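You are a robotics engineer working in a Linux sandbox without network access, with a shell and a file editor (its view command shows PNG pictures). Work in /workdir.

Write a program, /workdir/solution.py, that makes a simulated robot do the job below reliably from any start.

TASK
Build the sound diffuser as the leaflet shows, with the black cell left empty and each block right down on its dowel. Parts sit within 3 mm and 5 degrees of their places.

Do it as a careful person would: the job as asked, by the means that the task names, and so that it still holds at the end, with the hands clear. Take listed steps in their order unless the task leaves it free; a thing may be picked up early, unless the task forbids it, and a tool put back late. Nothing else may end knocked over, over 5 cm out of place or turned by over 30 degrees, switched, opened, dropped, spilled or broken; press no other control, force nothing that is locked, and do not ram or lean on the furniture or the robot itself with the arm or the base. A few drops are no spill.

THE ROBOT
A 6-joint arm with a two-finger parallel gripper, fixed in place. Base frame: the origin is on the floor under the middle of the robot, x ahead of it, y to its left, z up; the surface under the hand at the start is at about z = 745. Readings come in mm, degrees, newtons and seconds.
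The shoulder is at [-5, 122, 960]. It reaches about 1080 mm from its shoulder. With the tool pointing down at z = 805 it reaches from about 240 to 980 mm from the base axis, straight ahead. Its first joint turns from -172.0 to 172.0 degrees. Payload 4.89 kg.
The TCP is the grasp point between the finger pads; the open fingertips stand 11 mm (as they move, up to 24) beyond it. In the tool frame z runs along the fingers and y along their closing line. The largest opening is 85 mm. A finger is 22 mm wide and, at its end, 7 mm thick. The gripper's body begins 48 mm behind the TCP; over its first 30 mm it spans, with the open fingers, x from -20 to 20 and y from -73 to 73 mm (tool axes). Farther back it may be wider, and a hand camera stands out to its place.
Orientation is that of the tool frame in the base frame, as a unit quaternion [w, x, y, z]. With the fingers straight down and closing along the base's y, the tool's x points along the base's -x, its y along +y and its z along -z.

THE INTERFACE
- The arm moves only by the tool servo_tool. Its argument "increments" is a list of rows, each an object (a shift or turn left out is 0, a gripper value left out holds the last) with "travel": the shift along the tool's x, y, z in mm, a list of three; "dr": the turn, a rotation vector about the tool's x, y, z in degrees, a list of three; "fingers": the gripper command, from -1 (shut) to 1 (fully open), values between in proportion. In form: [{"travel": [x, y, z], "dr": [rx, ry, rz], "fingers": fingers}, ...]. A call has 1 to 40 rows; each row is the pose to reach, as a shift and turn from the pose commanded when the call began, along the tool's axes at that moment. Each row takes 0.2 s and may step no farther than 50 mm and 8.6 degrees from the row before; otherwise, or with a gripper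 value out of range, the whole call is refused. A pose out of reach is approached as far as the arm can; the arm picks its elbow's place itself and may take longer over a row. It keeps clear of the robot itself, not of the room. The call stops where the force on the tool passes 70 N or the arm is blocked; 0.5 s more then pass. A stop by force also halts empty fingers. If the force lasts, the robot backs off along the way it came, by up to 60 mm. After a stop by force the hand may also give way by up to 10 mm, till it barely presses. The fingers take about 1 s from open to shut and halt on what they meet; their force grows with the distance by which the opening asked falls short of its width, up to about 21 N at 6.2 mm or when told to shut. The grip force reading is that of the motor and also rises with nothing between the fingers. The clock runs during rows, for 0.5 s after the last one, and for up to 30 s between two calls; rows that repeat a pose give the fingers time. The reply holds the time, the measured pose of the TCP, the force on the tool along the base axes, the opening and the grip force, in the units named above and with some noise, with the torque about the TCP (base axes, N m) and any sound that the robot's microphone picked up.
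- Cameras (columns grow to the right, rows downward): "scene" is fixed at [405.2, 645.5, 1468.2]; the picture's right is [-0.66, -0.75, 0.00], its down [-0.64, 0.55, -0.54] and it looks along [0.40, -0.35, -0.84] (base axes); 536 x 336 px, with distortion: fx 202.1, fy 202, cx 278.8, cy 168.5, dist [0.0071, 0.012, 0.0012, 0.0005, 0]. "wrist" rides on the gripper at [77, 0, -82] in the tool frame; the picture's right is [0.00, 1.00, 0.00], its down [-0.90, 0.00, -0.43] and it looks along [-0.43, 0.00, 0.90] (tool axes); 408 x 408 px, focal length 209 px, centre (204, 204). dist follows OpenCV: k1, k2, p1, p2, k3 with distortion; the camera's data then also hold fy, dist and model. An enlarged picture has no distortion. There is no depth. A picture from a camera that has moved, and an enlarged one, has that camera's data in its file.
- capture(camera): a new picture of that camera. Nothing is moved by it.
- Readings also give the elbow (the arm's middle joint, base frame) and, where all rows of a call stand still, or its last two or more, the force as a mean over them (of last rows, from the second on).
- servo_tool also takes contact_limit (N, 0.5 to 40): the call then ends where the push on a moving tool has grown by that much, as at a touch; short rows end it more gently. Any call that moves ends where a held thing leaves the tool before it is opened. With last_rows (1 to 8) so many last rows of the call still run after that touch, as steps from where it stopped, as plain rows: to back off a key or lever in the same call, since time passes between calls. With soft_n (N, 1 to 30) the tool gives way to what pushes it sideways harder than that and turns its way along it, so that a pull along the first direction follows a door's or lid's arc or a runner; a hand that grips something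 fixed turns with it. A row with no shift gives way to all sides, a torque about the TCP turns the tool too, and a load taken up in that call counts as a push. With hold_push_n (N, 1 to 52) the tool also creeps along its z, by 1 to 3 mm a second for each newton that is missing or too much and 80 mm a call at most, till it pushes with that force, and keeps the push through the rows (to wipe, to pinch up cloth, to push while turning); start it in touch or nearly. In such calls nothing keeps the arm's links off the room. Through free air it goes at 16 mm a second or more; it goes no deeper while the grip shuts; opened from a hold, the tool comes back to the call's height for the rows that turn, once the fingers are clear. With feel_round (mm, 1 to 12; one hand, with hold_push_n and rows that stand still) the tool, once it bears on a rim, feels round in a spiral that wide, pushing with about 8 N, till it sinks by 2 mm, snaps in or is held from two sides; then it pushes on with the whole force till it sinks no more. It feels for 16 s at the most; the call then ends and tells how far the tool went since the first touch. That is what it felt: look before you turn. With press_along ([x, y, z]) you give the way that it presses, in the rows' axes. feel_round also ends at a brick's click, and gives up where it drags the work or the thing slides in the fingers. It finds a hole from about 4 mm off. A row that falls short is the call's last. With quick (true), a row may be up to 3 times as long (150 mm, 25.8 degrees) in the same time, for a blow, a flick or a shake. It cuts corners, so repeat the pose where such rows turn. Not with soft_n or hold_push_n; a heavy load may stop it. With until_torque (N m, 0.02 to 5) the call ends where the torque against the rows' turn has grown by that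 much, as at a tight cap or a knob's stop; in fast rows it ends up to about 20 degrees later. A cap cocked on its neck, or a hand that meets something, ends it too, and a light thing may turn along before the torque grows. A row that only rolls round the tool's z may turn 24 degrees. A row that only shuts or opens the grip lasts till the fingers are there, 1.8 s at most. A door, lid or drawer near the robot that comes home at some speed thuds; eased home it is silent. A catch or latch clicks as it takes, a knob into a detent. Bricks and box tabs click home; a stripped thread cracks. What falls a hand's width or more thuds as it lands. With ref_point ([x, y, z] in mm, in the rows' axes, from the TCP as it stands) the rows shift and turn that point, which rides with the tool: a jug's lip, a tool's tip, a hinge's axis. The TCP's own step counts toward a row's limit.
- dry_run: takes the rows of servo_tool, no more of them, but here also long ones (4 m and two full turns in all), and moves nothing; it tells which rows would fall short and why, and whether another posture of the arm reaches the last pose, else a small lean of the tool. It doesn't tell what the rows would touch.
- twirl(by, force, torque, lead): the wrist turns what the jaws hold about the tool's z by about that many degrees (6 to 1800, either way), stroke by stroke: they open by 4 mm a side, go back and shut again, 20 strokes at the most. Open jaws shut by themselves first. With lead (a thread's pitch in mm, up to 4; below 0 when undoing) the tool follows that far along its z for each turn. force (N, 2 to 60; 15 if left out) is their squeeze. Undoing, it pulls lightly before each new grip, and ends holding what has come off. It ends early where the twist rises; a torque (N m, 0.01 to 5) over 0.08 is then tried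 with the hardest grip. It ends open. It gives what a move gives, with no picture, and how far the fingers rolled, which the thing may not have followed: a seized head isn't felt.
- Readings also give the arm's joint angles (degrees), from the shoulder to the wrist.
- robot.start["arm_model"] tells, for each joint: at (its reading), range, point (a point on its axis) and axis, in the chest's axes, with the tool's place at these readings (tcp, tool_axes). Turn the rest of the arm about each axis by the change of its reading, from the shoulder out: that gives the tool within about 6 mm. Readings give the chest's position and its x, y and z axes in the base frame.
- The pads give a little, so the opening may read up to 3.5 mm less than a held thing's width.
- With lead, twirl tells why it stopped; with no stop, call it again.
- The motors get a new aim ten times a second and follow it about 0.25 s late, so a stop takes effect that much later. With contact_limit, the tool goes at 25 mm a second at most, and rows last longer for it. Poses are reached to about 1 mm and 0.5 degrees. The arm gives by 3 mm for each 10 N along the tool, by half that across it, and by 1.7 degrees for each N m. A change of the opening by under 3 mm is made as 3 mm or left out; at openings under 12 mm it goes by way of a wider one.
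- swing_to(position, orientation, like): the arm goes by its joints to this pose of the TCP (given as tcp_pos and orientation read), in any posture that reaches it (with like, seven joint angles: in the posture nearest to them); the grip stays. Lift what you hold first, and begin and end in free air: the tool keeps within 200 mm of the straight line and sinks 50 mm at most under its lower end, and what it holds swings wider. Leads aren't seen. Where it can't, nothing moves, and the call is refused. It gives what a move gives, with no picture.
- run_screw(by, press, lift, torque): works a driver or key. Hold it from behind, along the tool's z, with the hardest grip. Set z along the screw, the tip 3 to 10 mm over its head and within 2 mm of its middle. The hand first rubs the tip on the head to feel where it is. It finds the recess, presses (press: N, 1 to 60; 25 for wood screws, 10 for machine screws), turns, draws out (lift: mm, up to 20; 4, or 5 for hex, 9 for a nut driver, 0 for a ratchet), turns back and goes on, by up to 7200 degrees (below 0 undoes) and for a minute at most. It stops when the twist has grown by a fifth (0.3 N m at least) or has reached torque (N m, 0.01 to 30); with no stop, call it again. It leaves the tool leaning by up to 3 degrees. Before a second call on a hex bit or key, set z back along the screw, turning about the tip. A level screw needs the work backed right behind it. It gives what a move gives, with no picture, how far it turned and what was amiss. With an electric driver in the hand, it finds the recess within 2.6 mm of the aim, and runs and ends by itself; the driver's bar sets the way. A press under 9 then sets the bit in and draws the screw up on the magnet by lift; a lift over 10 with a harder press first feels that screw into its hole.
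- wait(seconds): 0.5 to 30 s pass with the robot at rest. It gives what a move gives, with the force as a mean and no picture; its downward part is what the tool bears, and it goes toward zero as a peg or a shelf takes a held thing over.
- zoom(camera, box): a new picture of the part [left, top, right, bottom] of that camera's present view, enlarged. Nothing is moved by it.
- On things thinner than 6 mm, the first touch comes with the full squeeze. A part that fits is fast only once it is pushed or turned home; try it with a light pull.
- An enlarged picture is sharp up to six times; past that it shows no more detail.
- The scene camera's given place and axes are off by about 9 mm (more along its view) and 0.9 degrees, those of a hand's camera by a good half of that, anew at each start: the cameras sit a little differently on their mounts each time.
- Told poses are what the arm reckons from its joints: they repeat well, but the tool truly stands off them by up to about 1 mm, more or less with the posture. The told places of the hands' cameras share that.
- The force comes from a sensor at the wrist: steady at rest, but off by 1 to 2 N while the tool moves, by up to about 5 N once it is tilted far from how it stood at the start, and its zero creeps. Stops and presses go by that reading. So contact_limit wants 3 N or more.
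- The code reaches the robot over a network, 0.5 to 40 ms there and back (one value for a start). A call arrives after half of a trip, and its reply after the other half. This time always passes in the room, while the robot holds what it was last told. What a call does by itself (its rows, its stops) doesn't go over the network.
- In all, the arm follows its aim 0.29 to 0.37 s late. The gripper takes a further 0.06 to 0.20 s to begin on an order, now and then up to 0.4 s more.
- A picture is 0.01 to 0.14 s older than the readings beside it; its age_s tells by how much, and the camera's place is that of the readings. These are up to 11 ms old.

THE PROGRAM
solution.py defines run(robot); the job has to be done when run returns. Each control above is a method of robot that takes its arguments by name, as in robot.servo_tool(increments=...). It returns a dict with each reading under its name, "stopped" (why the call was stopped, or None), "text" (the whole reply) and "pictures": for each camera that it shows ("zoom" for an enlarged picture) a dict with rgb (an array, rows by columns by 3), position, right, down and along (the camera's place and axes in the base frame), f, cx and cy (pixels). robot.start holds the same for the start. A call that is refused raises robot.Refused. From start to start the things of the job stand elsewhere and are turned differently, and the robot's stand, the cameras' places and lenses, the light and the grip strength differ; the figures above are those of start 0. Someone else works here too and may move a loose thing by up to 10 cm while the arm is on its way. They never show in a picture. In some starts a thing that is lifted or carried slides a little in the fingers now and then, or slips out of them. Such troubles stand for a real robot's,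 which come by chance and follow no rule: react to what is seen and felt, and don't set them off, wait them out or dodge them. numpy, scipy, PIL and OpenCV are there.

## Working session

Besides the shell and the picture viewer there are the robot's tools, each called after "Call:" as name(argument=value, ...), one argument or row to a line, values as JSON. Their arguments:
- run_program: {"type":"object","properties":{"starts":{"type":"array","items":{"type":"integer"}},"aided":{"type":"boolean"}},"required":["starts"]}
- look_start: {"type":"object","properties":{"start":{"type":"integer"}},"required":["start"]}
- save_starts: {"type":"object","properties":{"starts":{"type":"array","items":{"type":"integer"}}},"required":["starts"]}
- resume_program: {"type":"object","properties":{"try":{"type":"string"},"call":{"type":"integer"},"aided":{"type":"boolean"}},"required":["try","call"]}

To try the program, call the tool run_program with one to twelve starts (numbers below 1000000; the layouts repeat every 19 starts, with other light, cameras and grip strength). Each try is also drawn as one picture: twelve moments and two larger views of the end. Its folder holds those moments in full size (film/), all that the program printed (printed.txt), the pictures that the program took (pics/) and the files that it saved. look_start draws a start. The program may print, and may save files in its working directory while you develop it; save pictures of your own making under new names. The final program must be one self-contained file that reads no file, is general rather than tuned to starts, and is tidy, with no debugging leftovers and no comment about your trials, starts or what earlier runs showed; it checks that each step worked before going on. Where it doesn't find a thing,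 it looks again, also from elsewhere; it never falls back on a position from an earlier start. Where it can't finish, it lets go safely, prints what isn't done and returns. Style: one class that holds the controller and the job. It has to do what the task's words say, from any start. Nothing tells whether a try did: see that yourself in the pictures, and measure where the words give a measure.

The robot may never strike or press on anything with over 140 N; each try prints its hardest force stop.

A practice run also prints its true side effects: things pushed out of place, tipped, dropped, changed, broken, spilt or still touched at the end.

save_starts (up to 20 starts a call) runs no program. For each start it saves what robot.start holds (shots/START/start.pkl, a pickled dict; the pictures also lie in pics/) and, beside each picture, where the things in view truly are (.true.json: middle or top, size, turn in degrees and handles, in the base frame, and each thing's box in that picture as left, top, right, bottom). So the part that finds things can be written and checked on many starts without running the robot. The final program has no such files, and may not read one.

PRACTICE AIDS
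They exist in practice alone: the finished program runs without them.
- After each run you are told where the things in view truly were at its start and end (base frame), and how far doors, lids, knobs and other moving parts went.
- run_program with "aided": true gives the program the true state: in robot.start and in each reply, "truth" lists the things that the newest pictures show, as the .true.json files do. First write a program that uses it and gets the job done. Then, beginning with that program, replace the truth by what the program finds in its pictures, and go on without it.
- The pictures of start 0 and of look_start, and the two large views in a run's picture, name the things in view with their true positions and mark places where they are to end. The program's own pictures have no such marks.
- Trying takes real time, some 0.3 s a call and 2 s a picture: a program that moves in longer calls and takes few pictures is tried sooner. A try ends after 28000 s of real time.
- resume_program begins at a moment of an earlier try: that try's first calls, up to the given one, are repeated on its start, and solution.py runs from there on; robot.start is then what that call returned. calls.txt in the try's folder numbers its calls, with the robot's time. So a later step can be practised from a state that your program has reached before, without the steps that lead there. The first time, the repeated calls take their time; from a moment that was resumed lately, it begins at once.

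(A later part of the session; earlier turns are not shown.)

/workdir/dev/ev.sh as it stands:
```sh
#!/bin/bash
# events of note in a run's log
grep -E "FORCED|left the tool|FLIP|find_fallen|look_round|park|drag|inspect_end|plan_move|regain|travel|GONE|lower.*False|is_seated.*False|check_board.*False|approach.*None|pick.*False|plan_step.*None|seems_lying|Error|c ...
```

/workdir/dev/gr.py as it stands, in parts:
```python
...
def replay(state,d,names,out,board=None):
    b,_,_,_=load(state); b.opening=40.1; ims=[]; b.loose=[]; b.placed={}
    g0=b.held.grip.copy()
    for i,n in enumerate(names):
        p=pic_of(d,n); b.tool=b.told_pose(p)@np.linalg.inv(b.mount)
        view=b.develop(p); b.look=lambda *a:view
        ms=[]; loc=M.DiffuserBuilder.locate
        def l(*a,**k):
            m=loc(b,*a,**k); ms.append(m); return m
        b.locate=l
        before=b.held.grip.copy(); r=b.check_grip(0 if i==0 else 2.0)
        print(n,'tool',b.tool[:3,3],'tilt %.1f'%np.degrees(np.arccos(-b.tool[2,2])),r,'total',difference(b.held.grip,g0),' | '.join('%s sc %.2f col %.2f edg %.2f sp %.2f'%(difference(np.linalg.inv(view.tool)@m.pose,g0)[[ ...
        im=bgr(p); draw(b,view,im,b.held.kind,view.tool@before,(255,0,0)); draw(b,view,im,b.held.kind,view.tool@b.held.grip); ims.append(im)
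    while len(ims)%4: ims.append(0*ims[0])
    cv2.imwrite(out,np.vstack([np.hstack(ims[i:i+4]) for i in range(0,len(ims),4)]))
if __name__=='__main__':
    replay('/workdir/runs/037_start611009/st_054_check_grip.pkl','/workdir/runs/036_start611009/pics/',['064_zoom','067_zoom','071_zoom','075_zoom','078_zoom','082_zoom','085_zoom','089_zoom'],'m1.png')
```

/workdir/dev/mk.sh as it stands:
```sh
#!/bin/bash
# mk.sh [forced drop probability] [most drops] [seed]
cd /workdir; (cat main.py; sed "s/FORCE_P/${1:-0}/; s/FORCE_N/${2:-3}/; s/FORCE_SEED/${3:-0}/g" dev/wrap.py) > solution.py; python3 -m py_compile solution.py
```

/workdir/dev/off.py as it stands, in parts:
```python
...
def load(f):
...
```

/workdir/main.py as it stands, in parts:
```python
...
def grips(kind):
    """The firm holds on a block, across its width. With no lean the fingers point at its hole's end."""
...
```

```bash
cd /workdir/dev && sed -i 's/g0=b.held.grip.copy()/g0=b.held.grip.copy(); b.held.first_grip=g0/; s/b.loose=\[\]; b.placed={}/b.loose=[]/' gr.py && OMP_NUM_THREADS=1 python3 - <<'EOF' | cut -c1-260
from gr import *
replay('/workdir/runs/037_start611009/st_054_check_grip.pkl','/workdir/runs/036_start611009/pics/',['064_zoom','067_zoom','071_zoom','075_zoom','078_zoom','082_zoom','085_zoom','089_zoom'],'m2.png')
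replay('/workdir/runs/037_start611005/st_144_check_grip.pkl','/workdir/runs/036_start611005/pics/',[n+'_zoom' for n in '177 180 184 187 190 193 196 200 203 206 210'.split()],'m1.png')
EOF
```

```text
064_zoom tool [738.33 322.95 843.29] tilt 0.3 True total [ 0.81 -1.06  0.68 -0.01 -0.04  0.01] [ 0.83  0.66 -0.07] sc 1.17 col 0.93 edg 0.96 sp 0.00 | [ 0.81  0.68 -0.04] sc 1.17 col 0.93 edg 0.96 sp 0.00 | [ 0.85  0.62 -0.18] sc 1.17 col 0.93 edg 0.95 sp 0.00
067_zoom tool [741.53 321.97 803.87] tilt 2.6 False total [ 0.81 -1.06  0.68 -0.01 -0.04  0.01] [0.91 0.65 0.14] sc 0.94 col 1.00 edg 0.95 sp 0.00 | [0.67 0.92 0.19] sc 0.94 col 1.00 edg 0.95 sp 0.00 | [0.91 0.65 0.18] sc 0.94 col 1.00 edg 0.95 sp 0.00
071_zoom tool [741.34 322.62 801.95] tilt 5.5 False total [ 0.81 -1.06  0.68 -0.01 -0.04  0.01] [ 0.44  1.03 -0.09] sc 0.98 col 1.00 edg 0.97 sp 0.00 | [ 0.38  1.1  -0.04] sc 0.98 col 1.00 edg 0.97 sp 0.00 | [ 0.39  1.06 -0.14] sc 0.98 col 1.00 edg 0.97 sp 0.0
075_zoom tool [741.73 321.82 803.06] tilt 11.5 False total [ 0.81 -1.06  0.68 -0.01 -0.04  0.01] [ 0.45  1.07 -0.01] sc 0.98 col 1.00 edg 0.93 sp 0.00 | [ 0.14  1.33 -0.32] sc 0.96 col 1.00 edg 0.92 sp 0.00 | [ 0.5   0.99 -0.23] sc 0.98 col 1.00 edg 0.93 sp 0.
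078_zoom tool [743.23 322.49 803.77] tilt 16.0 False total [ 0.81 -1.06  0.68 -0.01 -0.04  0.01] [ 0.05  1.36 -0.52] sc 0.99 col 1.00 edg 0.94 sp 0.00 | [ 0.75  0.74 -0.03] sc 0.97 col 1.00 edg 0.93 sp 0.00 | [ 0.08  1.31 -0.58] sc 0.99 col 1.00 edg 0.94 sp 0.
082_zoom tool [746.04 322.43 806.48] tilt 30.9 False total [ 0.81 -1.06  0.68 -0.01 -0.04  0.01] [0.98 0.54 0.39] sc 1.29 col 1.00 edg 0.95 sp 0.00 | [0.9  0.68 0.01] sc 1.29 col 1.00 edg 0.95 sp 0.00 | [0.97 0.56 0.28] sc 1.29 col 1.00 edg 0.94 sp 0.00
085_zoom tool [749.64 322.54 803.11] tilt 32.6 False total [ 0.81 -1.06  0.68 -0.01 -0.04  0.01] [0.9  0.6  0.41] sc 1.33 col 1.00 edg 0.97 sp 0.00 | [ 0.87  0.7  -0.09] sc 1.32 col 1.00 edg 0.96 sp 0.00 | [0.83 0.57 1.59] sc 1.35 col 1.00 edg 0.97 sp 0.00
089_zoom tool [750.27 322.97 802.91] tilt 34.7 False total [ 0.81 -1.06  0.68 -0.01 -0.04  0.01] [0.77 0.63 1.09] sc 1.36 col 1.00 edg 0.98 sp 0.00 | [0.65 0.72 1.19] sc 1.36 col 1.00 edg 0.98 sp 0.00 | [0.82 0.54 1.33] sc 1.34 col 1.00 edg 0.97 sp 0.00
177_zoom tool [728.6  333.43 877.83] tilt 29.9 True total [ 2.1  -2.05 -0.47  0.08 -0.13 -0.18] [ 2.1  -0.47 -0.13] sc 0.70 col 1.00 edg 0.62 sp 0.50 | [ 2.18 -0.81  0.36] sc 0.64 col 0.99 edg 0.60 sp 0.50 | [-2.4   0.08  8.61] sc 0.66 col 1.00 edg 0.57 sp 0.3
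180_zoom tool [728.03 332.55 855.53] tilt 31.8 True total [ 2.58  1.48 -1.79 -0.03  0.04  0.06] [ 2.26 -0.59  0.71] sc 0.16 col 1.00 edg 0.50 sp 0.61 | [ 2.58 -1.79  0.04] sc 0.17 col 1.00 edg 0.50 sp 0.61 | [-2.07 -0.77  6.74] sc 0.32 col 1.00 edg 0.51 sp 0.3
184_zoom tool [729.2  332.66 855.29] tilt 31.9 False total [ 2.58  1.48 -1.79 -0.03  0.04  0.06] [ 2.18 -2.36 -1.12] sc 0.33 col 1.00 edg 0.55 sp 0.50 | [ 2.85 -2.09  0.46] sc 0.19 col 1.00 edg 0.52 sp 0.61 | [ -7.48  -3.99 -11.58] sc 0.54 col 1.00 edg 0.53 sp
187_zoom tool [727.1  333.15 854.95] tilt 32.0 True total [-3.14  1.76 -3.32  0.   -2.25  0.01] [ 2.68 -2.37 -1.05] sc 0.23 col 1.00 edg 0.50 sp 0.50 | [ 1.66 -1.95 -1.51] sc 0.28 col 1.00 edg 0.53 sp 0.51 | [-3.14 -3.32 -2.25] sc 0.45 col 1.00 edg 0.55 sp 0.3
190_zoom tool [728.17 333.66 816.17] tilt 32.0 False total [-3.14  1.76 -3.32  0.   -2.25  0.01] [-3.19 -3.25 -2.17] sc 0.43 col 1.00 edg 0.57 sp 0.00 | [1.75 5.04 0.48] sc 0.21 col 1.00 edg 0.66 sp 0.11 | [-15.08  -1.17 -17.73] sc 0.36 col 0.00 edg 1.00 sp 0.
193_zoom tool [728.01 332.71 816.48] tilt 32.0 False total [-3.14  1.76 -3.32  0.   -2.25  0.01] [-3.15 -3.3  -2.18] sc 0.43 col 1.00 edg 0.57 sp 0.00 | [ 0.88  4.68 -0.37] sc 0.20 col 1.00 edg 0.66 sp 0.11 | [-16.36   1.06 -15.59] sc 0.36 col 0.00 edg 1.00 sp
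196_zoom tool [728.73 333.03 815.56] tilt 32.0 False total [-3.14  1.76 -3.32  0.   -2.25  0.01] [-3.1  -3.36 -2.19] sc 0.39 col 1.00 edg 0.55 sp 0.00 | [2.19 5.16 0.04] sc -0.25 col 0.00 edg 0.00 sp 0.51 | [-13.68  -1.59 -16.42] sc 0.31 col 0.00 edg 1.00 sp 0
200_zoom tool [729.09 335.75 815.76] tilt 36.6 True total [ 3.28 -0.04  7.4  -0.01 -0.14 -0.  ] [-2.61 -3.48 -1.68] sc 0.42 col 1.00 edg 0.57 sp 0.00 | [ 3.28  7.4  -0.14] sc 0.27 col 1.00 edg 0.66 sp 0.00 | [-11.21  -2.32 -14.34] sc 0.17 col 1.00 edg 0.68 sp 
203_zoom tool [728.88 332.71 852.94] tilt 36.7 True total [-2.99  1.87 -2.36  0.03  0.61  0.01] [2.48 8.5  0.21] sc -0.37 col 1.00 edg 0.27 sp 0.32 | [-2.99 -2.36  0.61] sc 0.39 col 1.00 edg 0.54 sp 0.38 | [-6.   -3.5  -7.88] sc 0.50 col 1.00 edg 0.51 sp 0.26
206_zoom tool [728.55 333.5  815.01] tilt 34.5 False total [-2.99  1.87 -2.36  0.03  0.61  0.01] [-2.92 -2.31  0.99] sc 0.40 col 1.00 edg 0.56 sp 0.01 | [-0.34  3.1  -0.88] sc 0.08 col 1.00 edg 0.66 sp 0.44 | [-11.02  -1.99 -12.97] sc 0.36 col 0.00 edg 1.00 sp
210_zoom tool [727.45 331.63 816.32] tilt 34.5 False total [-2.99  1.87 -2.36  0.03  0.61  0.01] [-2.88 -2.01  1.85] sc 0.41 col 1.00 edg 0.57 sp 0.01 | [1.68 6.18 0.09] sc 0.22 col 1.00 edg 0.68 sp 0.11 | [-16.47   1.58 -14.55] sc 0.36 col 0.00 edg 1.00 sp 0.
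```

```bash
cd /workdir/dev && OMP_NUM_THREADS=1 python3 - <<'EOF' | cut -c1-260
import gr
from gr import *
b,_,_,_=load('/workdir/runs/037_start611005/st_144_check_grip.pkl'); print(b.held.grip, b.placed)
for l in grips(1):
    if abs(l.lean)==30: print(l.lean,round(l.hold),l.grip[:3,3])
ld=gr.load
for l in [l for l in grips(1) if l.lean==-30]:
    def load2(f):
        r=ld(f); r[0].held.grip=l.grip.copy(); r[0].placed.pop((3,2),None); return r
    gr.load=load2; print('hold',l.hold)
    replay('/workdir/runs/037_start611005/st_144_check_grip.pkl','/workdir/runs/036_start611005/pics/',['177_zoom'],'m1.png')
EOF
```

```text
[[ -0.87   0.     0.5  -11.4 ]
 [  0.     1.     0.     0.  ]
 [ -0.5    0.    -0.87  30.14]
 [  0.     0.     0.     1.  ]] {(0, 3): 0, (1, 0): 0, (1, 1): 0, (2, 3): 0, (2, 0): 1, (2, 2): 1, (3, 2): 1}
-30 30 [-4.21  0.   19.78]
-30 23 [-7.21  0.   24.97]
-30 16 [-10.46   0.    30.6 ]
30 30 [ 4.21  0.   19.78]
30 23 [ 7.21  0.   24.97]
30 16 [10.46  0.   30.6 ]
hold 29.90909090909091
177_zoom tool [728.6  333.43 877.83] tilt 29.9 True total [ 1.13  0.05 -0.96  0.06  0.15 -0.09] [ 1.13 -0.96  0.15] sc 2.38 col 0.99 edg 1.00 sp 0.00 | [ 1.52 -1.58 -0.71] sc 2.40 col 1.00 edg 1.00 sp 0.00 | [-0.21 -1.85 -4.62] sc 2.40 col 1.00 edg 1.00 sp 0.0
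hold 23.363636363636363
177_zoom tool [728.6  333.43 877.83] tilt 29.9 True total [ 2.75 -0.06 -7.07  0.04 -4.75 -0.06] [ 1.05 -0.8   0.09] sc 1.55 col 1.00 edg 0.64 sp 0.13 | [ 2.49 -3.28  0.01] sc 2.19 col 1.00 edg 0.90 sp 0.00 | [ 2.75 -7.07 -4.75] sc 2.40 col 1.00 edg 1.00 sp 0.0
hold 15.863636363636363
177_zoom tool [728.6  333.43 877.83] tilt 29.9 True total [  7.     0.12 -11.3    0.02   0.44  -0.08] [ 1.45 -0.6   0.26] sc 1.03 col 1.00 edg 0.57 sp 0.50 | [ 1.79 -1.47 -0.08] sc 1.03 col 1.00 edg 0.57 sp 0.50 | [  7.   -11.3    0.44] sc 2.39 col 1.00 edg 1.
```

```bash
cd /workdir/dev && OMP_NUM_THREADS=1 python3 - <<'EOF' | cut -c1-260
import gr
from gr import *
ld=gr.load
l=[l for l in grips(1) if l.lean==-30][0]
def load2(f):
    r=ld(f); r[0].held.grip=l.grip.copy(); r[0].placed.pop((3,2),None); return r
gr.load=load2
replay('/workdir/runs/037_start611005/st_144_check_grip.pkl','/workdir/runs/036_start611005/pics/',[n+'_zoom' for n in '177 180 184 187 190 193 196 200 203 206 210'.split()],'m1.png')
EOF
```

```text
177_zoom tool [728.6  333.43 877.83] tilt 29.9 True total [ 1.13  0.05 -0.96  0.06  0.15 -0.09] [ 1.13 -0.96  0.15] sc 2.38 col 0.99 edg 1.00 sp 0.00 | [ 1.52 -1.58 -0.71] sc 2.40 col 1.00 edg 1.00 sp 0.00 | [-0.21 -1.85 -4.62] sc 2.40 col 1.00 edg 1.00 sp 0.0
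180_zoom tool [728.03 332.55 855.53] tilt 31.8 False total [ 1.13  0.05 -0.96  0.06  0.15 -0.09] [ 1.02 -0.97 -0.11] sc 2.39 col 1.00 edg 1.00 sp 0.00 | [ 0.84 -0.75 -0.04] sc 2.39 col 1.00 edg 1.00 sp 0.00 | [-1.01 -0.87 -3.88] sc 2.40 col 1.00 edg 1.00 sp 0.
184_zoom tool [729.2  332.66 855.29] tilt 31.9 False total [ 1.13  0.05 -0.96  0.06  0.15 -0.09] [ 0.53 -1.06 -0.93] sc 2.40 col 1.00 edg 1.00 sp 0.00 | [ 0.33 -0.85 -0.9 ] sc 2.40 col 1.00 edg 1.00 sp 0.00 | [-0.08 -0.92 -1.89] sc 2.40 col 1.00 edg 1.00 sp 0.
187_zoom tool [727.1  333.15 854.95] tilt 32.0 False total [ 1.13  0.05 -0.96  0.06  0.15 -0.09] [ 0.9  -1.03 -0.17] sc 2.39 col 1.00 edg 1.00 sp 0.00 | [ 0.84 -0.95 -0.16] sc 2.39 col 1.00 edg 1.00 sp 0.00 | [ 0.18 -0.96 -1.32] sc 2.40 col 1.00 edg 1.00 sp 0.
190_zoom tool [728.17 333.66 816.17] tilt 32.0 False total [ 1.13  0.05 -0.96  0.06  0.15 -0.09] [ 1.08 -1.39 -0.5 ] sc 2.17 col 1.00 edg 1.00 sp 0.00 | [ 0.64 -0.79 -0.32] sc 2.16 col 1.00 edg 1.00 sp 0.00 | [ 0.2  -1.06 -1.61] sc 2.40 col 1.00 edg 1.00 sp 0.
193_zoom tool [728.01 332.71 816.48] tilt 32.0 False total [ 1.13  0.05 -0.96  0.06  0.15 -0.09] [ 0.86 -1.16 -0.51] sc 2.12 col 1.00 edg 1.00 sp 0.00 | [ 1.01 -1.28 -0.44] sc 2.12 col 1.00 edg 1.00 sp 0.00 | [ 0.66 -1.23 -0.95] sc 2.40 col 1.00 edg 1.00 sp 0.
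196_zoom tool [728.73 333.03 815.56] tilt 32.0 False total [ 1.13  0.05 -0.96  0.06  0.15 -0.09] [ 1.04 -1.28 -0.37] sc 2.13 col 1.00 edg 1.00 sp 0.00 | [ 0.97 -1.23 -0.47] sc 2.13 col 1.00 edg 1.00 sp 0.00 | [ 0.47 -1.1  -1.12] sc 2.40 col 1.00 edg 1.00 sp 0.
200_zoom tool [729.09 335.75 815.76] tilt 36.6 False total [ 1.13  0.05 -0.96  0.06  0.15 -0.09] [ 0.66 -1.24 -1.23] sc 2.40 col 1.00 edg 1.00 sp 0.00 | [ 1.08 -1.09 -0.1 ] sc 2.16 col 1.00 edg 1.00 sp 0.00 | [-0.72 -1.21 -3.86] sc 2.40 col 1.00 edg 1.00 sp 0.
203_zoom tool [728.88 332.71 852.94] tilt 36.7 False total [ 1.13  0.05 -0.96  0.06  0.15 -0.09] [ 1.11 -1.37 -0.3 ] sc 2.39 col 1.00 edg 1.00 sp 0.00 | [ 0.1 -0.8 -1. ] sc 2.40 col 1.00 edg 1.00 sp 0.00 | [-1.44 -0.98 -4.35] sc 2.40 col 1.00 edg 1.00 sp 0.00
206_zoom tool [728.55 333.5  815.01] tilt 34.5 False total [ 1.13  0.05 -0.96  0.06  0.15 -0.09] [ 0.58 -1.24 -1.05] sc 2.40 col 1.00 edg 1.00 sp 0.00 | [ 1.12 -1.2   0.11] sc 2.11 col 1.00 edg 1.00 sp 0.00 | [-1.02 -1.24 -4.22] sc 2.40 col 1.00 edg 1.00 sp 0.
210_zoom tool [727.45 331.63 816.32] tilt 34.5 False total [ 1.13  0.05 -0.96  0.06  0.15 -0.09] [ 1.25 -1.4  -0.08] sc 2.11 col 1.00 edg 1.00 sp 0.00 | [ 0.87 -1.3  -0.66] sc 2.40 col 1.00 edg 1.00 sp 0.00 | [-1.11 -1.89 -5.77] sc 2.39 col 1.00 edg 1.00 sp 0.
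```

```bash
cd /workdir && cp main.py dev/main_v7.py && dev/mk.sh 0.25 3 7
```

```text
(no output)
```

Call:
run_program(
  starts=[116,118,107,5030,111,126],
  aided=true,
)

```text
start 116: the program ran to its end; ended at 920 s after 451 calls; force stops 0; side effects: none; picture: runs/038_start116/film.png
truly, at the start (base frame, mm): diffuser board middle [759.0, 258.0, 759.0], turned -84.0 degrees; short diffuser block middle [490.0, 259.0, 760.0], turned -169.0 degrees; short diffuser block middle [613.0, 181.0, 760.0], turned -78.0 degrees; medium diffuser block middle [659.0, 409.0, 771.0], turned -115.0 degrees; short diffuser block middle [749.0, 115.0, 760.0], turned -83.0 degrees; long diffuser block middle [847.0, 419.0, 782.0], turned -68.0 degrees; short diffuser block middle [853.0, 117.0, 760.0], turned -90.0 degrees; long diffuser block middle [587.0, 461.0, 782.0], turned -119.0 degrees; medium diffuser block middle [591.0, 13.0, 771.0], turned -94.0 degrees; medium diffuser block middle [776.0, 404.0, 771.0], turned -16.0 degrees; longest diffuser block middle [719.0, 52.0, 793.0], turned -104.0 degrees; medium diffuser block middle [857.0, 511.0, 771.0], turned -101.0 degrees; longest diffuser block middle [839.0, 23.0, 793.0], turned -57.0 degrees; long diffuser block middle [711.0, 610.0, 782.0], turned 166.0 degrees; long diffuser block middle [563.0, 115.0, 782.0], turned 73.0 degrees; longest diffuser block middle [536.0, 634.0, 793.0], turned 179.0 degrees
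truly, at the end (base frame, mm): diffuser board middle [759.0, 258.0, 759.0], turned -84.0 degrees; short diffuser block middle [696.0, 271.0, 775.0], turned -172.0 degrees; short diffuser block middle [736.0, 276.0, 775.0], turned -83.0 degrees; medium diffuser block middle [782.0, 240.0, 786.0], turned -84.0 degrees; short diffuser block middle [822.0, 244.0, 775.0], turned 6.0 degrees; long diffuser block middle [704.0, 189.0, 797.0], turned 6.0 degrees; short diffuser block middle [814.0, 325.0, 775.0], turned 6.0 degrees; long diffuser block middle [818.0, 285.0, 797.0], turned -84.0 degrees; medium diffuser block middle [701.0, 230.0, 786.0], turned -84.0 degrees; medium diffuser block middle [786.0, 199.0, 786.0], turned -84.0 degrees; longest diffuser block middle [741.0, 235.0, 808.0], turned -83.0 degrees; medium diffuser block middle [827.0, 203.0, 786.0], turned 6.0 degrees; longest diffuser block middle [778.0, 280.0, 808.0], turned 6.0 degrees; long diffuser block middle [745.0, 194.0, 797.0], turned 96.0 degrees; long diffuser block middle [731.0, 316.0, 797.0], turned 96.0 degrees; longest diffuser block middle [772.0, 321.0, 808.0], turned 96.0 degrees
The diffuser is built.

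start 118: the program ran to its end; ended at 620 s after 313 calls; force stops 0; side effects: none; picture: runs/038_start118/film.png
truly, at the start (base frame, mm): diffuser board middle [659.0, 224.0, 759.0], turned -84.0 degrees; short diffuser block middle [583.0, 371.0, 760.0], turned -104.0 degrees; short diffuser block middle [509.0, 121.0, 760.0], turned -121.0 degrees; medium diffuser block middle [655.0, 382.0, 771.0], turned -88.0 degrees; short diffuser block middle [589.0, 70.0, 760.0], turned -90.0 degrees; long diffuser block middle [727.0, 384.0, 782.0], turned -87.0 degrees; short diffuser block middle [753.0, 50.0, 760.0], turned -89.0 degrees; long diffuser block middle [491.0, 378.0, 782.0], turned -100.0 degrees; medium diffuser block middle [469.0, 40.0, 771.0], turned 148.0 degrees; medium diffuser block middle [662.0, 449.0, 771.0], turned -105.0 degrees; longest diffuser block middle [602.0, -1.0, 793.0], turned 19.0 degrees; medium diffuser block middle [755.0, 470.0, 771.0], turned -86.0 degrees; longest diffuser block middle [829.0, 10.0, 793.0], turned -61.0 degrees; long diffuser block middle [552.0, 503.0, 782.0], turned -122.0 degrees; long diffuser block middle [676.0, -99.0, 782.0], turned -142.0 degrees; longest diffuser block middle [701.0, 529.0, 793.0], turned -7.0 degrees
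truly, at the end (base frame, mm): diffuser board middle [659.0, 224.0, 759.0], turned -84.0 degrees; short diffuser block middle [636.0, 242.0, 775.0], turned -84.0 degrees; short diffuser block middle [722.0, 210.0, 775.0], turned -175.0 degrees; medium diffuser block middle [686.0, 166.0, 786.0], turned -174.0 degrees; short diffuser block middle [713.0, 292.0, 775.0], turned -84.0 degrees; long diffuser block middle [605.0, 157.0, 797.0], turned -174.0 degrees; short diffuser block middle [595.0, 238.0, 775.0], turned -174.0 degrees; long diffuser block middle [717.0, 252.0, 797.0], turned -84.0 degrees; medium diffuser block middle [726.0, 170.0, 786.0], turned -84.0 degrees; medium diffuser block middle [682.0, 206.0, 786.0], turned -174.0 degrees; longest diffuser block middle [677.0, 247.0, 808.0], turned -84.0 degrees; medium diffuser block middle [600.0, 197.0, 786.0], turned -84.0 degrees; longest diffuser block middle [673.0, 287.0, 808.0], turned 6.0 degrees; long diffuser block middle [632.0, 283.0, 797.0], turned -84.0 degrees; long diffuser block middle [645.0, 161.0, 797.0], turned -84.0 degrees; longest diffuser block middle [640.0, 202.0, 808.0], turned 6.0 degrees
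The diffuser is built.

start 107: the program ran to its end; ended at 712 s after 341 calls; force stops 0; side effects: none; picture: runs/038_start107/film.png
truly, at the start (base frame, mm): diffuser board middle [575.0, -529.0, 759.0], turned -135.0 degrees; short diffuser block middle [515.0, -342.0, 760.0], turned 59.0 degrees; short diffuser block middle [399.0, -402.0, 760.0], turned -117.0 degrees; medium diffuser block middle [690.0, -428.0, 771.0], turned -102.0 degrees; short diffuser block middle [496.0, -655.0, 760.0], turned -157.0 degrees; long diffuser block middle [741.0, -490.0, 782.0], turned -127.0 degrees; short diffuser block middle [546.0, -722.0, 760.0], turned 109.0 degrees; long diffuser block middle [580.0, -299.0, 782.0], turned -173.0 degrees; medium diffuser block middle [325.0, -616.0, 771.0], turned -51.0 degrees; medium diffuser block middle [690.0, -309.0, 771.0], turned -122.0 degrees; longest diffuser block middle [366.0, -666.0, 793.0], turned 63.0 degrees; medium diffuser block middle [784.0, -419.0, 771.0], turned -148.0 degrees; longest diffuser block middle [479.0, -774.0, 793.0], turned -165.0 degrees; long diffuser block middle [759.0, -276.0, 782.0], turned -161.0 degrees; long diffuser block middle [291.0, -488.0, 782.0], turned -95.0 degrees; longest diffuser block middle [851.0, -272.0, 793.0], turned 141.0 degrees
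truly, at the end (base frame, mm): diffuser board middle [575.0, -530.0, 759.0], turned -135.0 degrees; short diffuser block middle [547.0, -472.0, 775.0], turned -45.0 degrees; short diffuser block middle [605.0, -587.0, 775.0], turned -135.0 degrees; medium diffuser block middle [517.0, -501.0, 786.0], turned -135.0 degrees; short diffuser block middle [575.0, -501.0, 775.0], turned -135.0 degrees; long diffuser block middle [489.0, -530.0, 797.0], turned -135.0 degrees; short diffuser block middle [663.0, -529.0, 775.0], turned -134.0 degrees; long diffuser block middle [634.0, -558.0, 797.0], turned -135.0 degrees; medium diffuser block middle [576.0, -559.0, 786.0], turned 45.0 degrees; medium diffuser block middle [576.0, -617.0, 786.0], turned -135.0 degrees; longest diffuser block middle [633.0, -501.0, 808.0], turned 135.0 degrees; medium diffuser block middle [547.0, -588.0, 786.0], turned 135.0 degrees; longest diffuser block middle [604.0, -530.0, 808.0], turned 135.0 degrees; long diffuser block middle [604.0, -471.0, 797.0], turned -135.0 degrees; long diffuser block middle [518.0, -558.0, 797.0], turned -45.0 degrees; longest diffuser block middle [546.0, -530.0, 808.0], turned 135.0 degrees
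The diffuser is built.

start 5030: the program ran to its end; ended at 917 s after 412 calls; force stops 0; side effects: none; picture: runs/038_start5030/film.png
truly, at the start (base frame, mm): diffuser board middle [669.0, 318.0, 759.0], turned -80.0 degrees; short diffuser block middle [566.0, 503.0, 760.0], turned -165.0 degrees; short diffuser block middle [611.0, 157.0, 760.0], turned 74.0 degrees; medium diffuser block middle [714.0, 464.0, 771.0], turned -91.0 degrees; short diffuser block middle [820.0, 244.0, 760.0], turned -81.0 degrees; long diffuser block middle [791.0, 481.0, 782.0], turned -89.0 degrees; short diffuser block middle [847.0, 157.0, 760.0], turned -81.0 degrees; long diffuser block middle [603.0, 564.0, 782.0], turned -97.0 degrees; medium diffuser block middle [505.0, 47.0, 771.0], turned 134.0 degrees; medium diffuser block middle [726.0, 592.0, 771.0], turned -125.0 degrees; longest diffuser block middle [677.0, 56.0, 793.0], turned -88.0 degrees; medium diffuser block middle [922.0, 522.0, 771.0], turned -104.0 degrees; longest diffuser block middle [777.0, 91.0, 793.0], turned -68.0 degrees; long diffuser block middle [618.0, 665.0, 782.0], turned -116.0 degrees; long diffuser block middle [670.0, -26.0, 782.0], turned 6.0 degrees; longest diffuser block middle [843.0, 644.0, 793.0], turned 110.0 degrees
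truly, at the end (base frame, mm): diffuser board middle [668.0, 319.0, 759.0], turned -80.0 degrees; short diffuser block middle [645.0, 336.0, 775.0], turned -170.0 degrees; short diffuser block middle [604.0, 328.0, 775.0], turned 10.0 degrees; medium diffuser block middle [699.0, 263.0, 786.0], turned -170.0 degrees; short diffuser block middle [733.0, 310.0, 775.0], turned 11.0 degrees; long diffuser block middle [618.0, 248.0, 797.0], turned -170.0 degrees; short diffuser block middle [718.0, 390.0, 775.0], turned -80.0 degrees; long diffuser block middle [637.0, 376.0, 797.0], turned -80.0 degrees; medium diffuser block middle [692.0, 303.0, 786.0], turned 100.0 degrees; medium diffuser block middle [611.0, 289.0, 786.0], turned -170.0 degrees; longest diffuser block middle [652.0, 296.0, 808.0], turned -170.0 degrees; medium diffuser block middle [739.0, 270.0, 786.0], turned -80.0 degrees; longest diffuser block middle [685.0, 343.0, 808.0], turned 10.0 degrees; long diffuser block middle [725.0, 350.0, 797.0], turned -80.0 degrees; long diffuser block middle [659.0, 255.0, 797.0], turned 101.0 degrees; longest diffuser block middle [678.0, 383.0, 808.0], turned -170.0 degrees
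The diffuser is built.

start 111: the program ran to its end; ended at 1040 s after 429 calls; force stops 0; side effects: dif block13 on the floor; picture: runs/038_start111/film.png
truly, at the start (base frame, mm): diffuser board middle [603.0, 414.0, 759.0], turned 134.0 degrees; short diffuser block middle [722.0, 582.0, 760.0], turned -85.0 degrees; short diffuser block middle [650.0, 562.0, 760.0], turned 139.0 degrees; medium diffuser block middle [780.0, 359.0, 771.0], turned 121.0 degrees; short diffuser block middle [590.0, 601.0, 760.0], turned 117.0 degrees; long diffuser block middle [676.0, 271.0, 782.0], turned 161.0 degrees; short diffuser block middle [435.0, 450.0, 760.0], turned 134.0 degrees; long diffuser block middle [860.0, 345.0, 782.0], turned 123.0 degrees; medium diffuser block middle [652.0, 694.0, 771.0], turned 100.0 degrees; medium diffuser block middle [730.0, 314.0, 771.0], turned 148.0 degrees; longest diffuser block middle [439.0, 586.0, 793.0], turned 164.0 degrees; medium diffuser block middle [690.0, 181.0, 771.0], turned 141.0 degrees; longest diffuser block middle [368.0, 547.0, 793.0], turned 44.0 degrees; long diffuser block middle [913.0, 219.0, 782.0], turned 53.0 degrees; long diffuser block middle [489.0, 804.0, 782.0], turned 9.0 degrees; longest diffuser block middle [774.0, 166.0, 793.0], turned 130.0 degrees
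truly, at the end (base frame, mm): diffuser board middle [604.0, 414.0, 759.0], turned 134.0 degrees; short diffuser block middle [633.0, 413.0, 775.0], turned 136.0 degrees; medium diffuser block middle [780.0, 359.0, 771.0], turned 121.0 degrees; short diffuser block middle [602.0, 327.0, 775.0], turned 134.0 degrees; long diffuser block middle [525.0, 670.0, 782.0], turned 145.0 degrees; short diffuser block middle [546.0, 386.0, 775.0], turned -136.0 degrees; long diffuser block middle [860.0, 345.0, 782.0], turned 123.0 degrees; medium diffuser block middle [652.0, 694.0, 771.0], turned 100.0 degrees; medium diffuser block middle [730.0, 314.0, 771.0], turned 148.0 degrees; longest diffuser block middle [439.0, 586.0, 793.0], turned 164.0 degrees; medium diffuser block middle [690.0, 181.0, 771.0], turned 141.0 degrees; longest diffuser block middle [368.0, 547.0, 793.0], turned 44.0 degrees; long diffuser block middle [913.0, 219.0, 782.0], turned 53.0 degrees; long diffuser block middle [489.0, 804.0, 782.0], turned 9.0 degrees; longest diffuser block middle [774.0, 166.0, 793.0], turned 130.0 degrees; leaflet middle [411.0, 241.0, 878.0], turned 135.0 degrees
Not done: blocks still to be set: 1 short, 4 medium, 4 long, 3 longest.

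start 126: the program ran to its end; ended at 655 s after 333 calls; force stops 0; side effects: none; picture: runs/038_start126/film.png
truly, at the start (base frame, mm): diffuser board middle [575.0, -529.0, 759.0], turned -135.0 degrees; short diffuser block middle [515.0, -342.0, 760.0], turned 59.0 degrees; short diffuser block middle [399.0, -402.0, 760.0], turned -117.0 degrees; medium diffuser block middle [690.0, -428.0, 771.0], turned -102.0 degrees; short diffuser block middle [496.0, -655.0, 760.0], turned -157.0 degrees; long diffuser block middle [741.0, -490.0, 782.0], turned -127.0 degrees; short diffuser block middle [546.0, -722.0, 760.0], turned 109.0 degrees; long diffuser block middle [580.0, -299.0, 782.0], turned -173.0 degrees; medium diffuser block middle [325.0, -616.0, 771.0], turned -51.0 degrees; medium diffuser block middle [690.0, -309.0, 771.0], turned -122.0 degrees; longest diffuser block middle [366.0, -666.0, 793.0], turned 63.0 degrees; medium diffuser block middle [784.0, -419.0, 771.0], turned -148.0 degrees; longest diffuser block middle [479.0, -774.0, 793.0], turned -165.0 degrees; long diffuser block middle [759.0, -276.0, 782.0], turned -161.0 degrees; long diffuser block middle [291.0, -488.0, 782.0], turned -95.0 degrees; longest diffuser block middle [851.0, -272.0, 793.0], turned 141.0 degrees
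truly, at the end (base frame, mm): diffuser board middle [575.0, -529.0, 759.0], turned -135.0 degrees; short diffuser block middle [546.0, -471.0, 775.0], turned 135.0 degrees; short diffuser block middle [605.0, -587.0, 775.0], turned -135.0 degrees; medium diffuser block middle [546.0, -588.0, 786.0], turned -135.0 degrees; short diffuser block middle [575.0, -500.0, 775.0], turned -135.0 degrees; long diffuser block middle [488.0, -529.0, 797.0], turned -135.0 degrees; short diffuser block middle [662.0, -529.0, 775.0], turned 135.0 degrees; long diffuser block middle [603.0, -471.0, 797.0], turned -135.0 degrees; medium diffuser block middle [575.0, -558.0, 786.0], turned 45.0 degrees; medium diffuser block middle [517.0, -500.0, 786.0], turned -135.0 degrees; longest diffuser block middle [632.0, -500.0, 808.0], turned 135.0 degrees; medium diffuser block middle [575.0, -616.0, 786.0], turned -135.0 degrees; longest diffuser block middle [604.0, -530.0, 808.0], turned 135.0 degrees; long diffuser block middle [633.0, -558.0, 797.0], turned -135.0 degrees; long diffuser block middle [517.0, -558.0, 797.0], turned -46.0 degrees; longest diffuser block middle [546.0, -529.0, 808.0], turned -135.0 degrees
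The diffuser is built.
```

```bash
cd /workdir/dev && ./ev.sh ../runs/038_start111 230 | head -50; OMP_NUM_THREADS=1 python3 chk.py ../runs/038_*; python3 - <<'EOF'
import glob,re,numpy as np
for f in sorted(glob.glob('/workdir/runs/038*/log.txt')):
    t=open(f).read(); e=[np.linalg.norm(np.array(m.split(),float)) for m in re.findall(r'check_grip .*? d=\[(.*?)\]',t)]
    print(f.split('/')[3],'checks',len(e),'max err %.1f'%max(e),'retries',t.count('check_grip (2.00)'),'forced',t.count('FORCED'),'left',t.count('left the tool'))
EOF
```

```text
[ 29 48.1] measure_card -> None card_left -337.5 
[ 29 48.1] survey () -> None leaflet (392.8,401.0,745.4 yaw 134.9 tilt 0.0) VmHWM:189 VmRSS:126 RssAnon:71 spots 56 missing []
[ 36 63.2] FORCED DROP of kind 0 at (635.2,397.1,896.4 yaw -146.7 tilt 180.0)
[ 39 70.6] TRUTH new short diffuser block [686. 418. 784.] yaw -166.0 tilt 55
[ 45 82.1] find_fallen (4 views,0,[624.4 374.1 765.38]) -> (687.2,417.6,784.4 yaw 105.8 tilt 124.5) FOUND true short d=[-1.17 0.35 -0.41] dyaw=-1.8 tilt=55 [seen 1.00 col 0.95 edg 0.88 spill 0.00] cpu 2.8
[ 48 95.0] find_hole (1 views,{kind=0,pose=(687.2,417.6,784.4 yaw 105.8 tilt 55.5),doubt=0.50,berth=0.00}) -> True FLIP [ 0.2 -0.8 0.57] 
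[ 48 95.0] inspect_end ({kind=0,pose=(687.2,417.6,784.4 yaw 105.8 tilt 55.5),doubt=0.50,berth=0.00}) -> None 
[ 48 95.0] look_round ([624.4 374.1 896.8],240) -> None missing [] placed 0 cpu 6.0
[ 48 95.0] plan_move -> grasp[k0 for stand at (687.2,417.6,784.4 yaw 105.8 tilt 55.5) tool (689.4,407.9,801.0 yaw -75.3 tilt 164.4) lean -40 w 40 grips hold 19 open 60.0 cost 65] cpu 1.7
[ 61 131.3] park (stand) -> None 
[102 206.1] FORCED DROP of kind 0 at (633.7,413.5,851.0 yaw -136.1 tilt 180.0)
[112 227.2] find_fallen (4 views,0,[633.5 413.4 765.38]) -> (634.1,413.3,774.8 yaw 46.1 tilt 2.6) FOUND true short d=[-1.11 -0.33 0.15] dyaw=-0.1 tilt=0 [seen 1.00 col 0.97 edg 0.89 spill 0.00] cpu 2.9
[112 227.2] look_round ([633.5 413.4 842.9],240) -> None missing [] placed 3 cpu 6.1
[120 250.5] stop: stopped in row 6: the held thing left the tool; the commanded pose is now the measured one [696.8, 453.9, 893.1] F [0.2, 0.8, 0.0] gap 10.0 ['heard: thud']
[120 250.5] travel ((661.1,440.4,844.7 yaw -136.0 tilt 170.1)) -> False 
[123 256.3] TRUTH new short diffuser block [782. 522. 765.] yaw 51.0 tilt 90
[129 267.8] seems_lying -> True 
[129 267.8] seems_lying -> True 
[129 267.8] find_fallen (4 views,0,[696.8 453.9 765.38]) -> (782.3,522.3,765.9 yaw 140.1 tilt 89.7) FOUND true short d=[-0.27 -0.33 -0.92] dyaw=0.9 tilt=90 [seen 1.00 col 1.00 edg 0.90 spill 0.00] cpu 2.9
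[131 278.0] find_hole (1 views,{kind=0,pose=(782.3,522.3,765.9 yaw 140.1 tilt 90.3),doubt=0.50,berth=0.00}) -> True FLIP [-0.64 -0.77 -0.01] 
[131 278.0] inspect_end ({kind=0,pose=(782.3,522.3,765.9 yaw 140.1 tilt 90.3),doubt=0.50,berth=0.00}) -> None 
[131 278.0] look_round ([696.8 453.9 893.1],240) -> None missing [] placed 3 cpu 5.9
[131 278.0] plan_move -> grasp[k0 for stand at (782.3,522.3,765.9 yaw 140.1 tilt 90.3) tool (776.1,515.3,783.1 yaw -129.5 tilt 149.7) lean -60 w 40 grips hold 23 open 60.0 cost 89] cpu 1.3
[138 296.4] stop: stopped in row 9: the held thing left the tool; the commanded pose is now the measured one [776.1, 515.5, 894.7] F [-0.4, 1.4, -0.3] gap 20.5 
[138 296.4] pick -> False 
[147 313.6] look_round ([776.1 515.5 894.7],240) -> None missing [] placed 3 cpu 3.7
[154 331.1] FORCED DROP of kind 0 at (669.4,445.1,891.6 yaw 45.2 tilt 180.0)
[164 349.1] find_hole (1 views,{kind=0,pose=(795.9,576.5,760.4 yaw 12.3 tilt 180.0),doubt=2.83,berth=0.00}) -> True FLIP [ 0. 0. -1.] 
[164 349.1] look_round ([661.9 442. 891.5],240) -> None missing [] placed 3 cpu 3.8
[164 349.1] plan_move -> grasp[k0 for lie at (796.1,576.7,760.4 yaw 12.3 tilt 180.0) tool (781.2,573.4,772.9 yaw -167.7 tilt 140.0) lean -140 w 40 grips hold 22 open 60.0 cost 92] 
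[173 380.6] TRUTH new short diffuser block [383. 701. 792.] yaw 7.0 tilt 90
[176 386.5] park (lie) -> None cpu 3.9
[176 386.5] plan_move -> grasp[k0 for stand at (382.7,700.8,765.4 yaw -4.7 tilt 90.0) tool (373.5,701.5,782.6 yaw 175.3 tilt 150.0) lean -60 w 40 grips hold 23 open 60.0 cost 89] cpu 2.5
[178 392.8] TRUTH new short diffuser block [384. 701. 765.] yaw -5.0 tilt 90
[183 409.4] stop: stopped in row 9: the held thing left the tool; the commanded pose is now the measured one [375.5, 701.1, 898.5] F [0.2, 0.8, -0.9] gap 25.7 ['heard: thud']
[183 409.4] pick -> False 
[191 424.3] find_fallen (4 views,0,[375.5 701.1 765.38]) -> None last [seen 0.88 col 1.00 edg 0.19 spill 1.00] 
[191 424.3] look_round ([375.5 701.1 898.5],240) -> None missing [0] placed 3 cpu 2.8
[199 440.9] find_fallen (4 views,0,[375.5 701.1 765.38]) -> None last [seen 1.00 col 1.00 edg 0.22 spill 0.75] 
[199 440.9] look_round ([375.5 701.1 898.5],320) -> None missing [0] placed 3 cpu 2.8
[207 456.9] find_fallen (4 views,0,[335.65 683.06 765.38]) -> None last [seen 0.76 col 1.00 edg 0.14 spill 1.00] 
[207 456.9] look_round ([335.65 683.06 745.42],320) -> None missing [0] placed 3 cpu 2.7
[215 473.6] find_fallen (4 views,0,[484.39 831.3 765.38]) -> None last [seen 0.93 col 1.00 edg 0.06 spill 0.74] 
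[215 473.6] look_round ([484.39 831.3 745.42],320) -> None missing [0] placed 3 cpu 2.7
[223 490.7] find_fallen (4 views,0,[469.77 548.48 765.38]) -> (575.9,357.2,776.0 yaw -51.2 tilt 6.9) FOUND true short d=[ 26.07 -30.24 -0.98] dyaw=5.2 tilt=0 [seen 0.72 col 1.00 edg 0.77 spill 0.00] cpu 2.9
[223 490.7] look_round ([469.77 548.48 745.42],320) -> None missing [] placed 3 cpu 5.9
[223 490.7] plan_move -> grasp[k0 for stand at (575.9,357.2,776.0 yaw -51.2 tilt 6.9) tool (576.9,359.9,799.3 yaw -51.2 tilt 173.1) lean 0 w 40 grips hold 14 open 47.0 cost 49] 
[228 503.9] see_blocks (view) -> None n=11 (was 12) fresh 0 GONE k0(575.9,357.2,776.0 yaw -51.2 tilt 6.9) 
[228 503.9] approach -> None cpu 1.5
[237 519.8] find_fallen (4 views,0,[575.93 357.24 765.38]) -> None last [seen 0.81 col 1.00 edg 0.56 spill 0.00] cpu 7.1
038_start107 right cells 15 of 15 worst xy 1.4 z 0.0 yaw 1 quarter 2
038_start111 right cells 3 of 15 worst xy 0.5 z 0.0 yaw 2 quarter 2
038_start116 right cells 15 of 15 worst xy 1.6 z 0.0 yaw 2 quarter 2
038_start118 right cells 15 of 15 worst xy 1.6 z 0.0 yaw 1 quarter 2
038_start126 right cells 15 of 15 worst xy 1.0 z 0.0 yaw 1 quarter 2
038_start5030 right cells 15 of 15 worst xy 1.0 z 0.0 yaw 1 quarter 2
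038_start107 checks 23 max err 1.7 retries 7 forced 3 left 0
038_start111 checks 7 max err 1.2 retries 2 forced 3 left 3
038_start116 checks 34 max err 2.5 retries 14 forced 3 left 2
038_start118 checks 21 max err 2.1 retries 6 forced 3 left 0
038_start126 checks 23 max err 1.3 retries 8 forced 3 left 1
038_start5030 checks 25 max err 2.4 retries 5 forced 3 left 1
```

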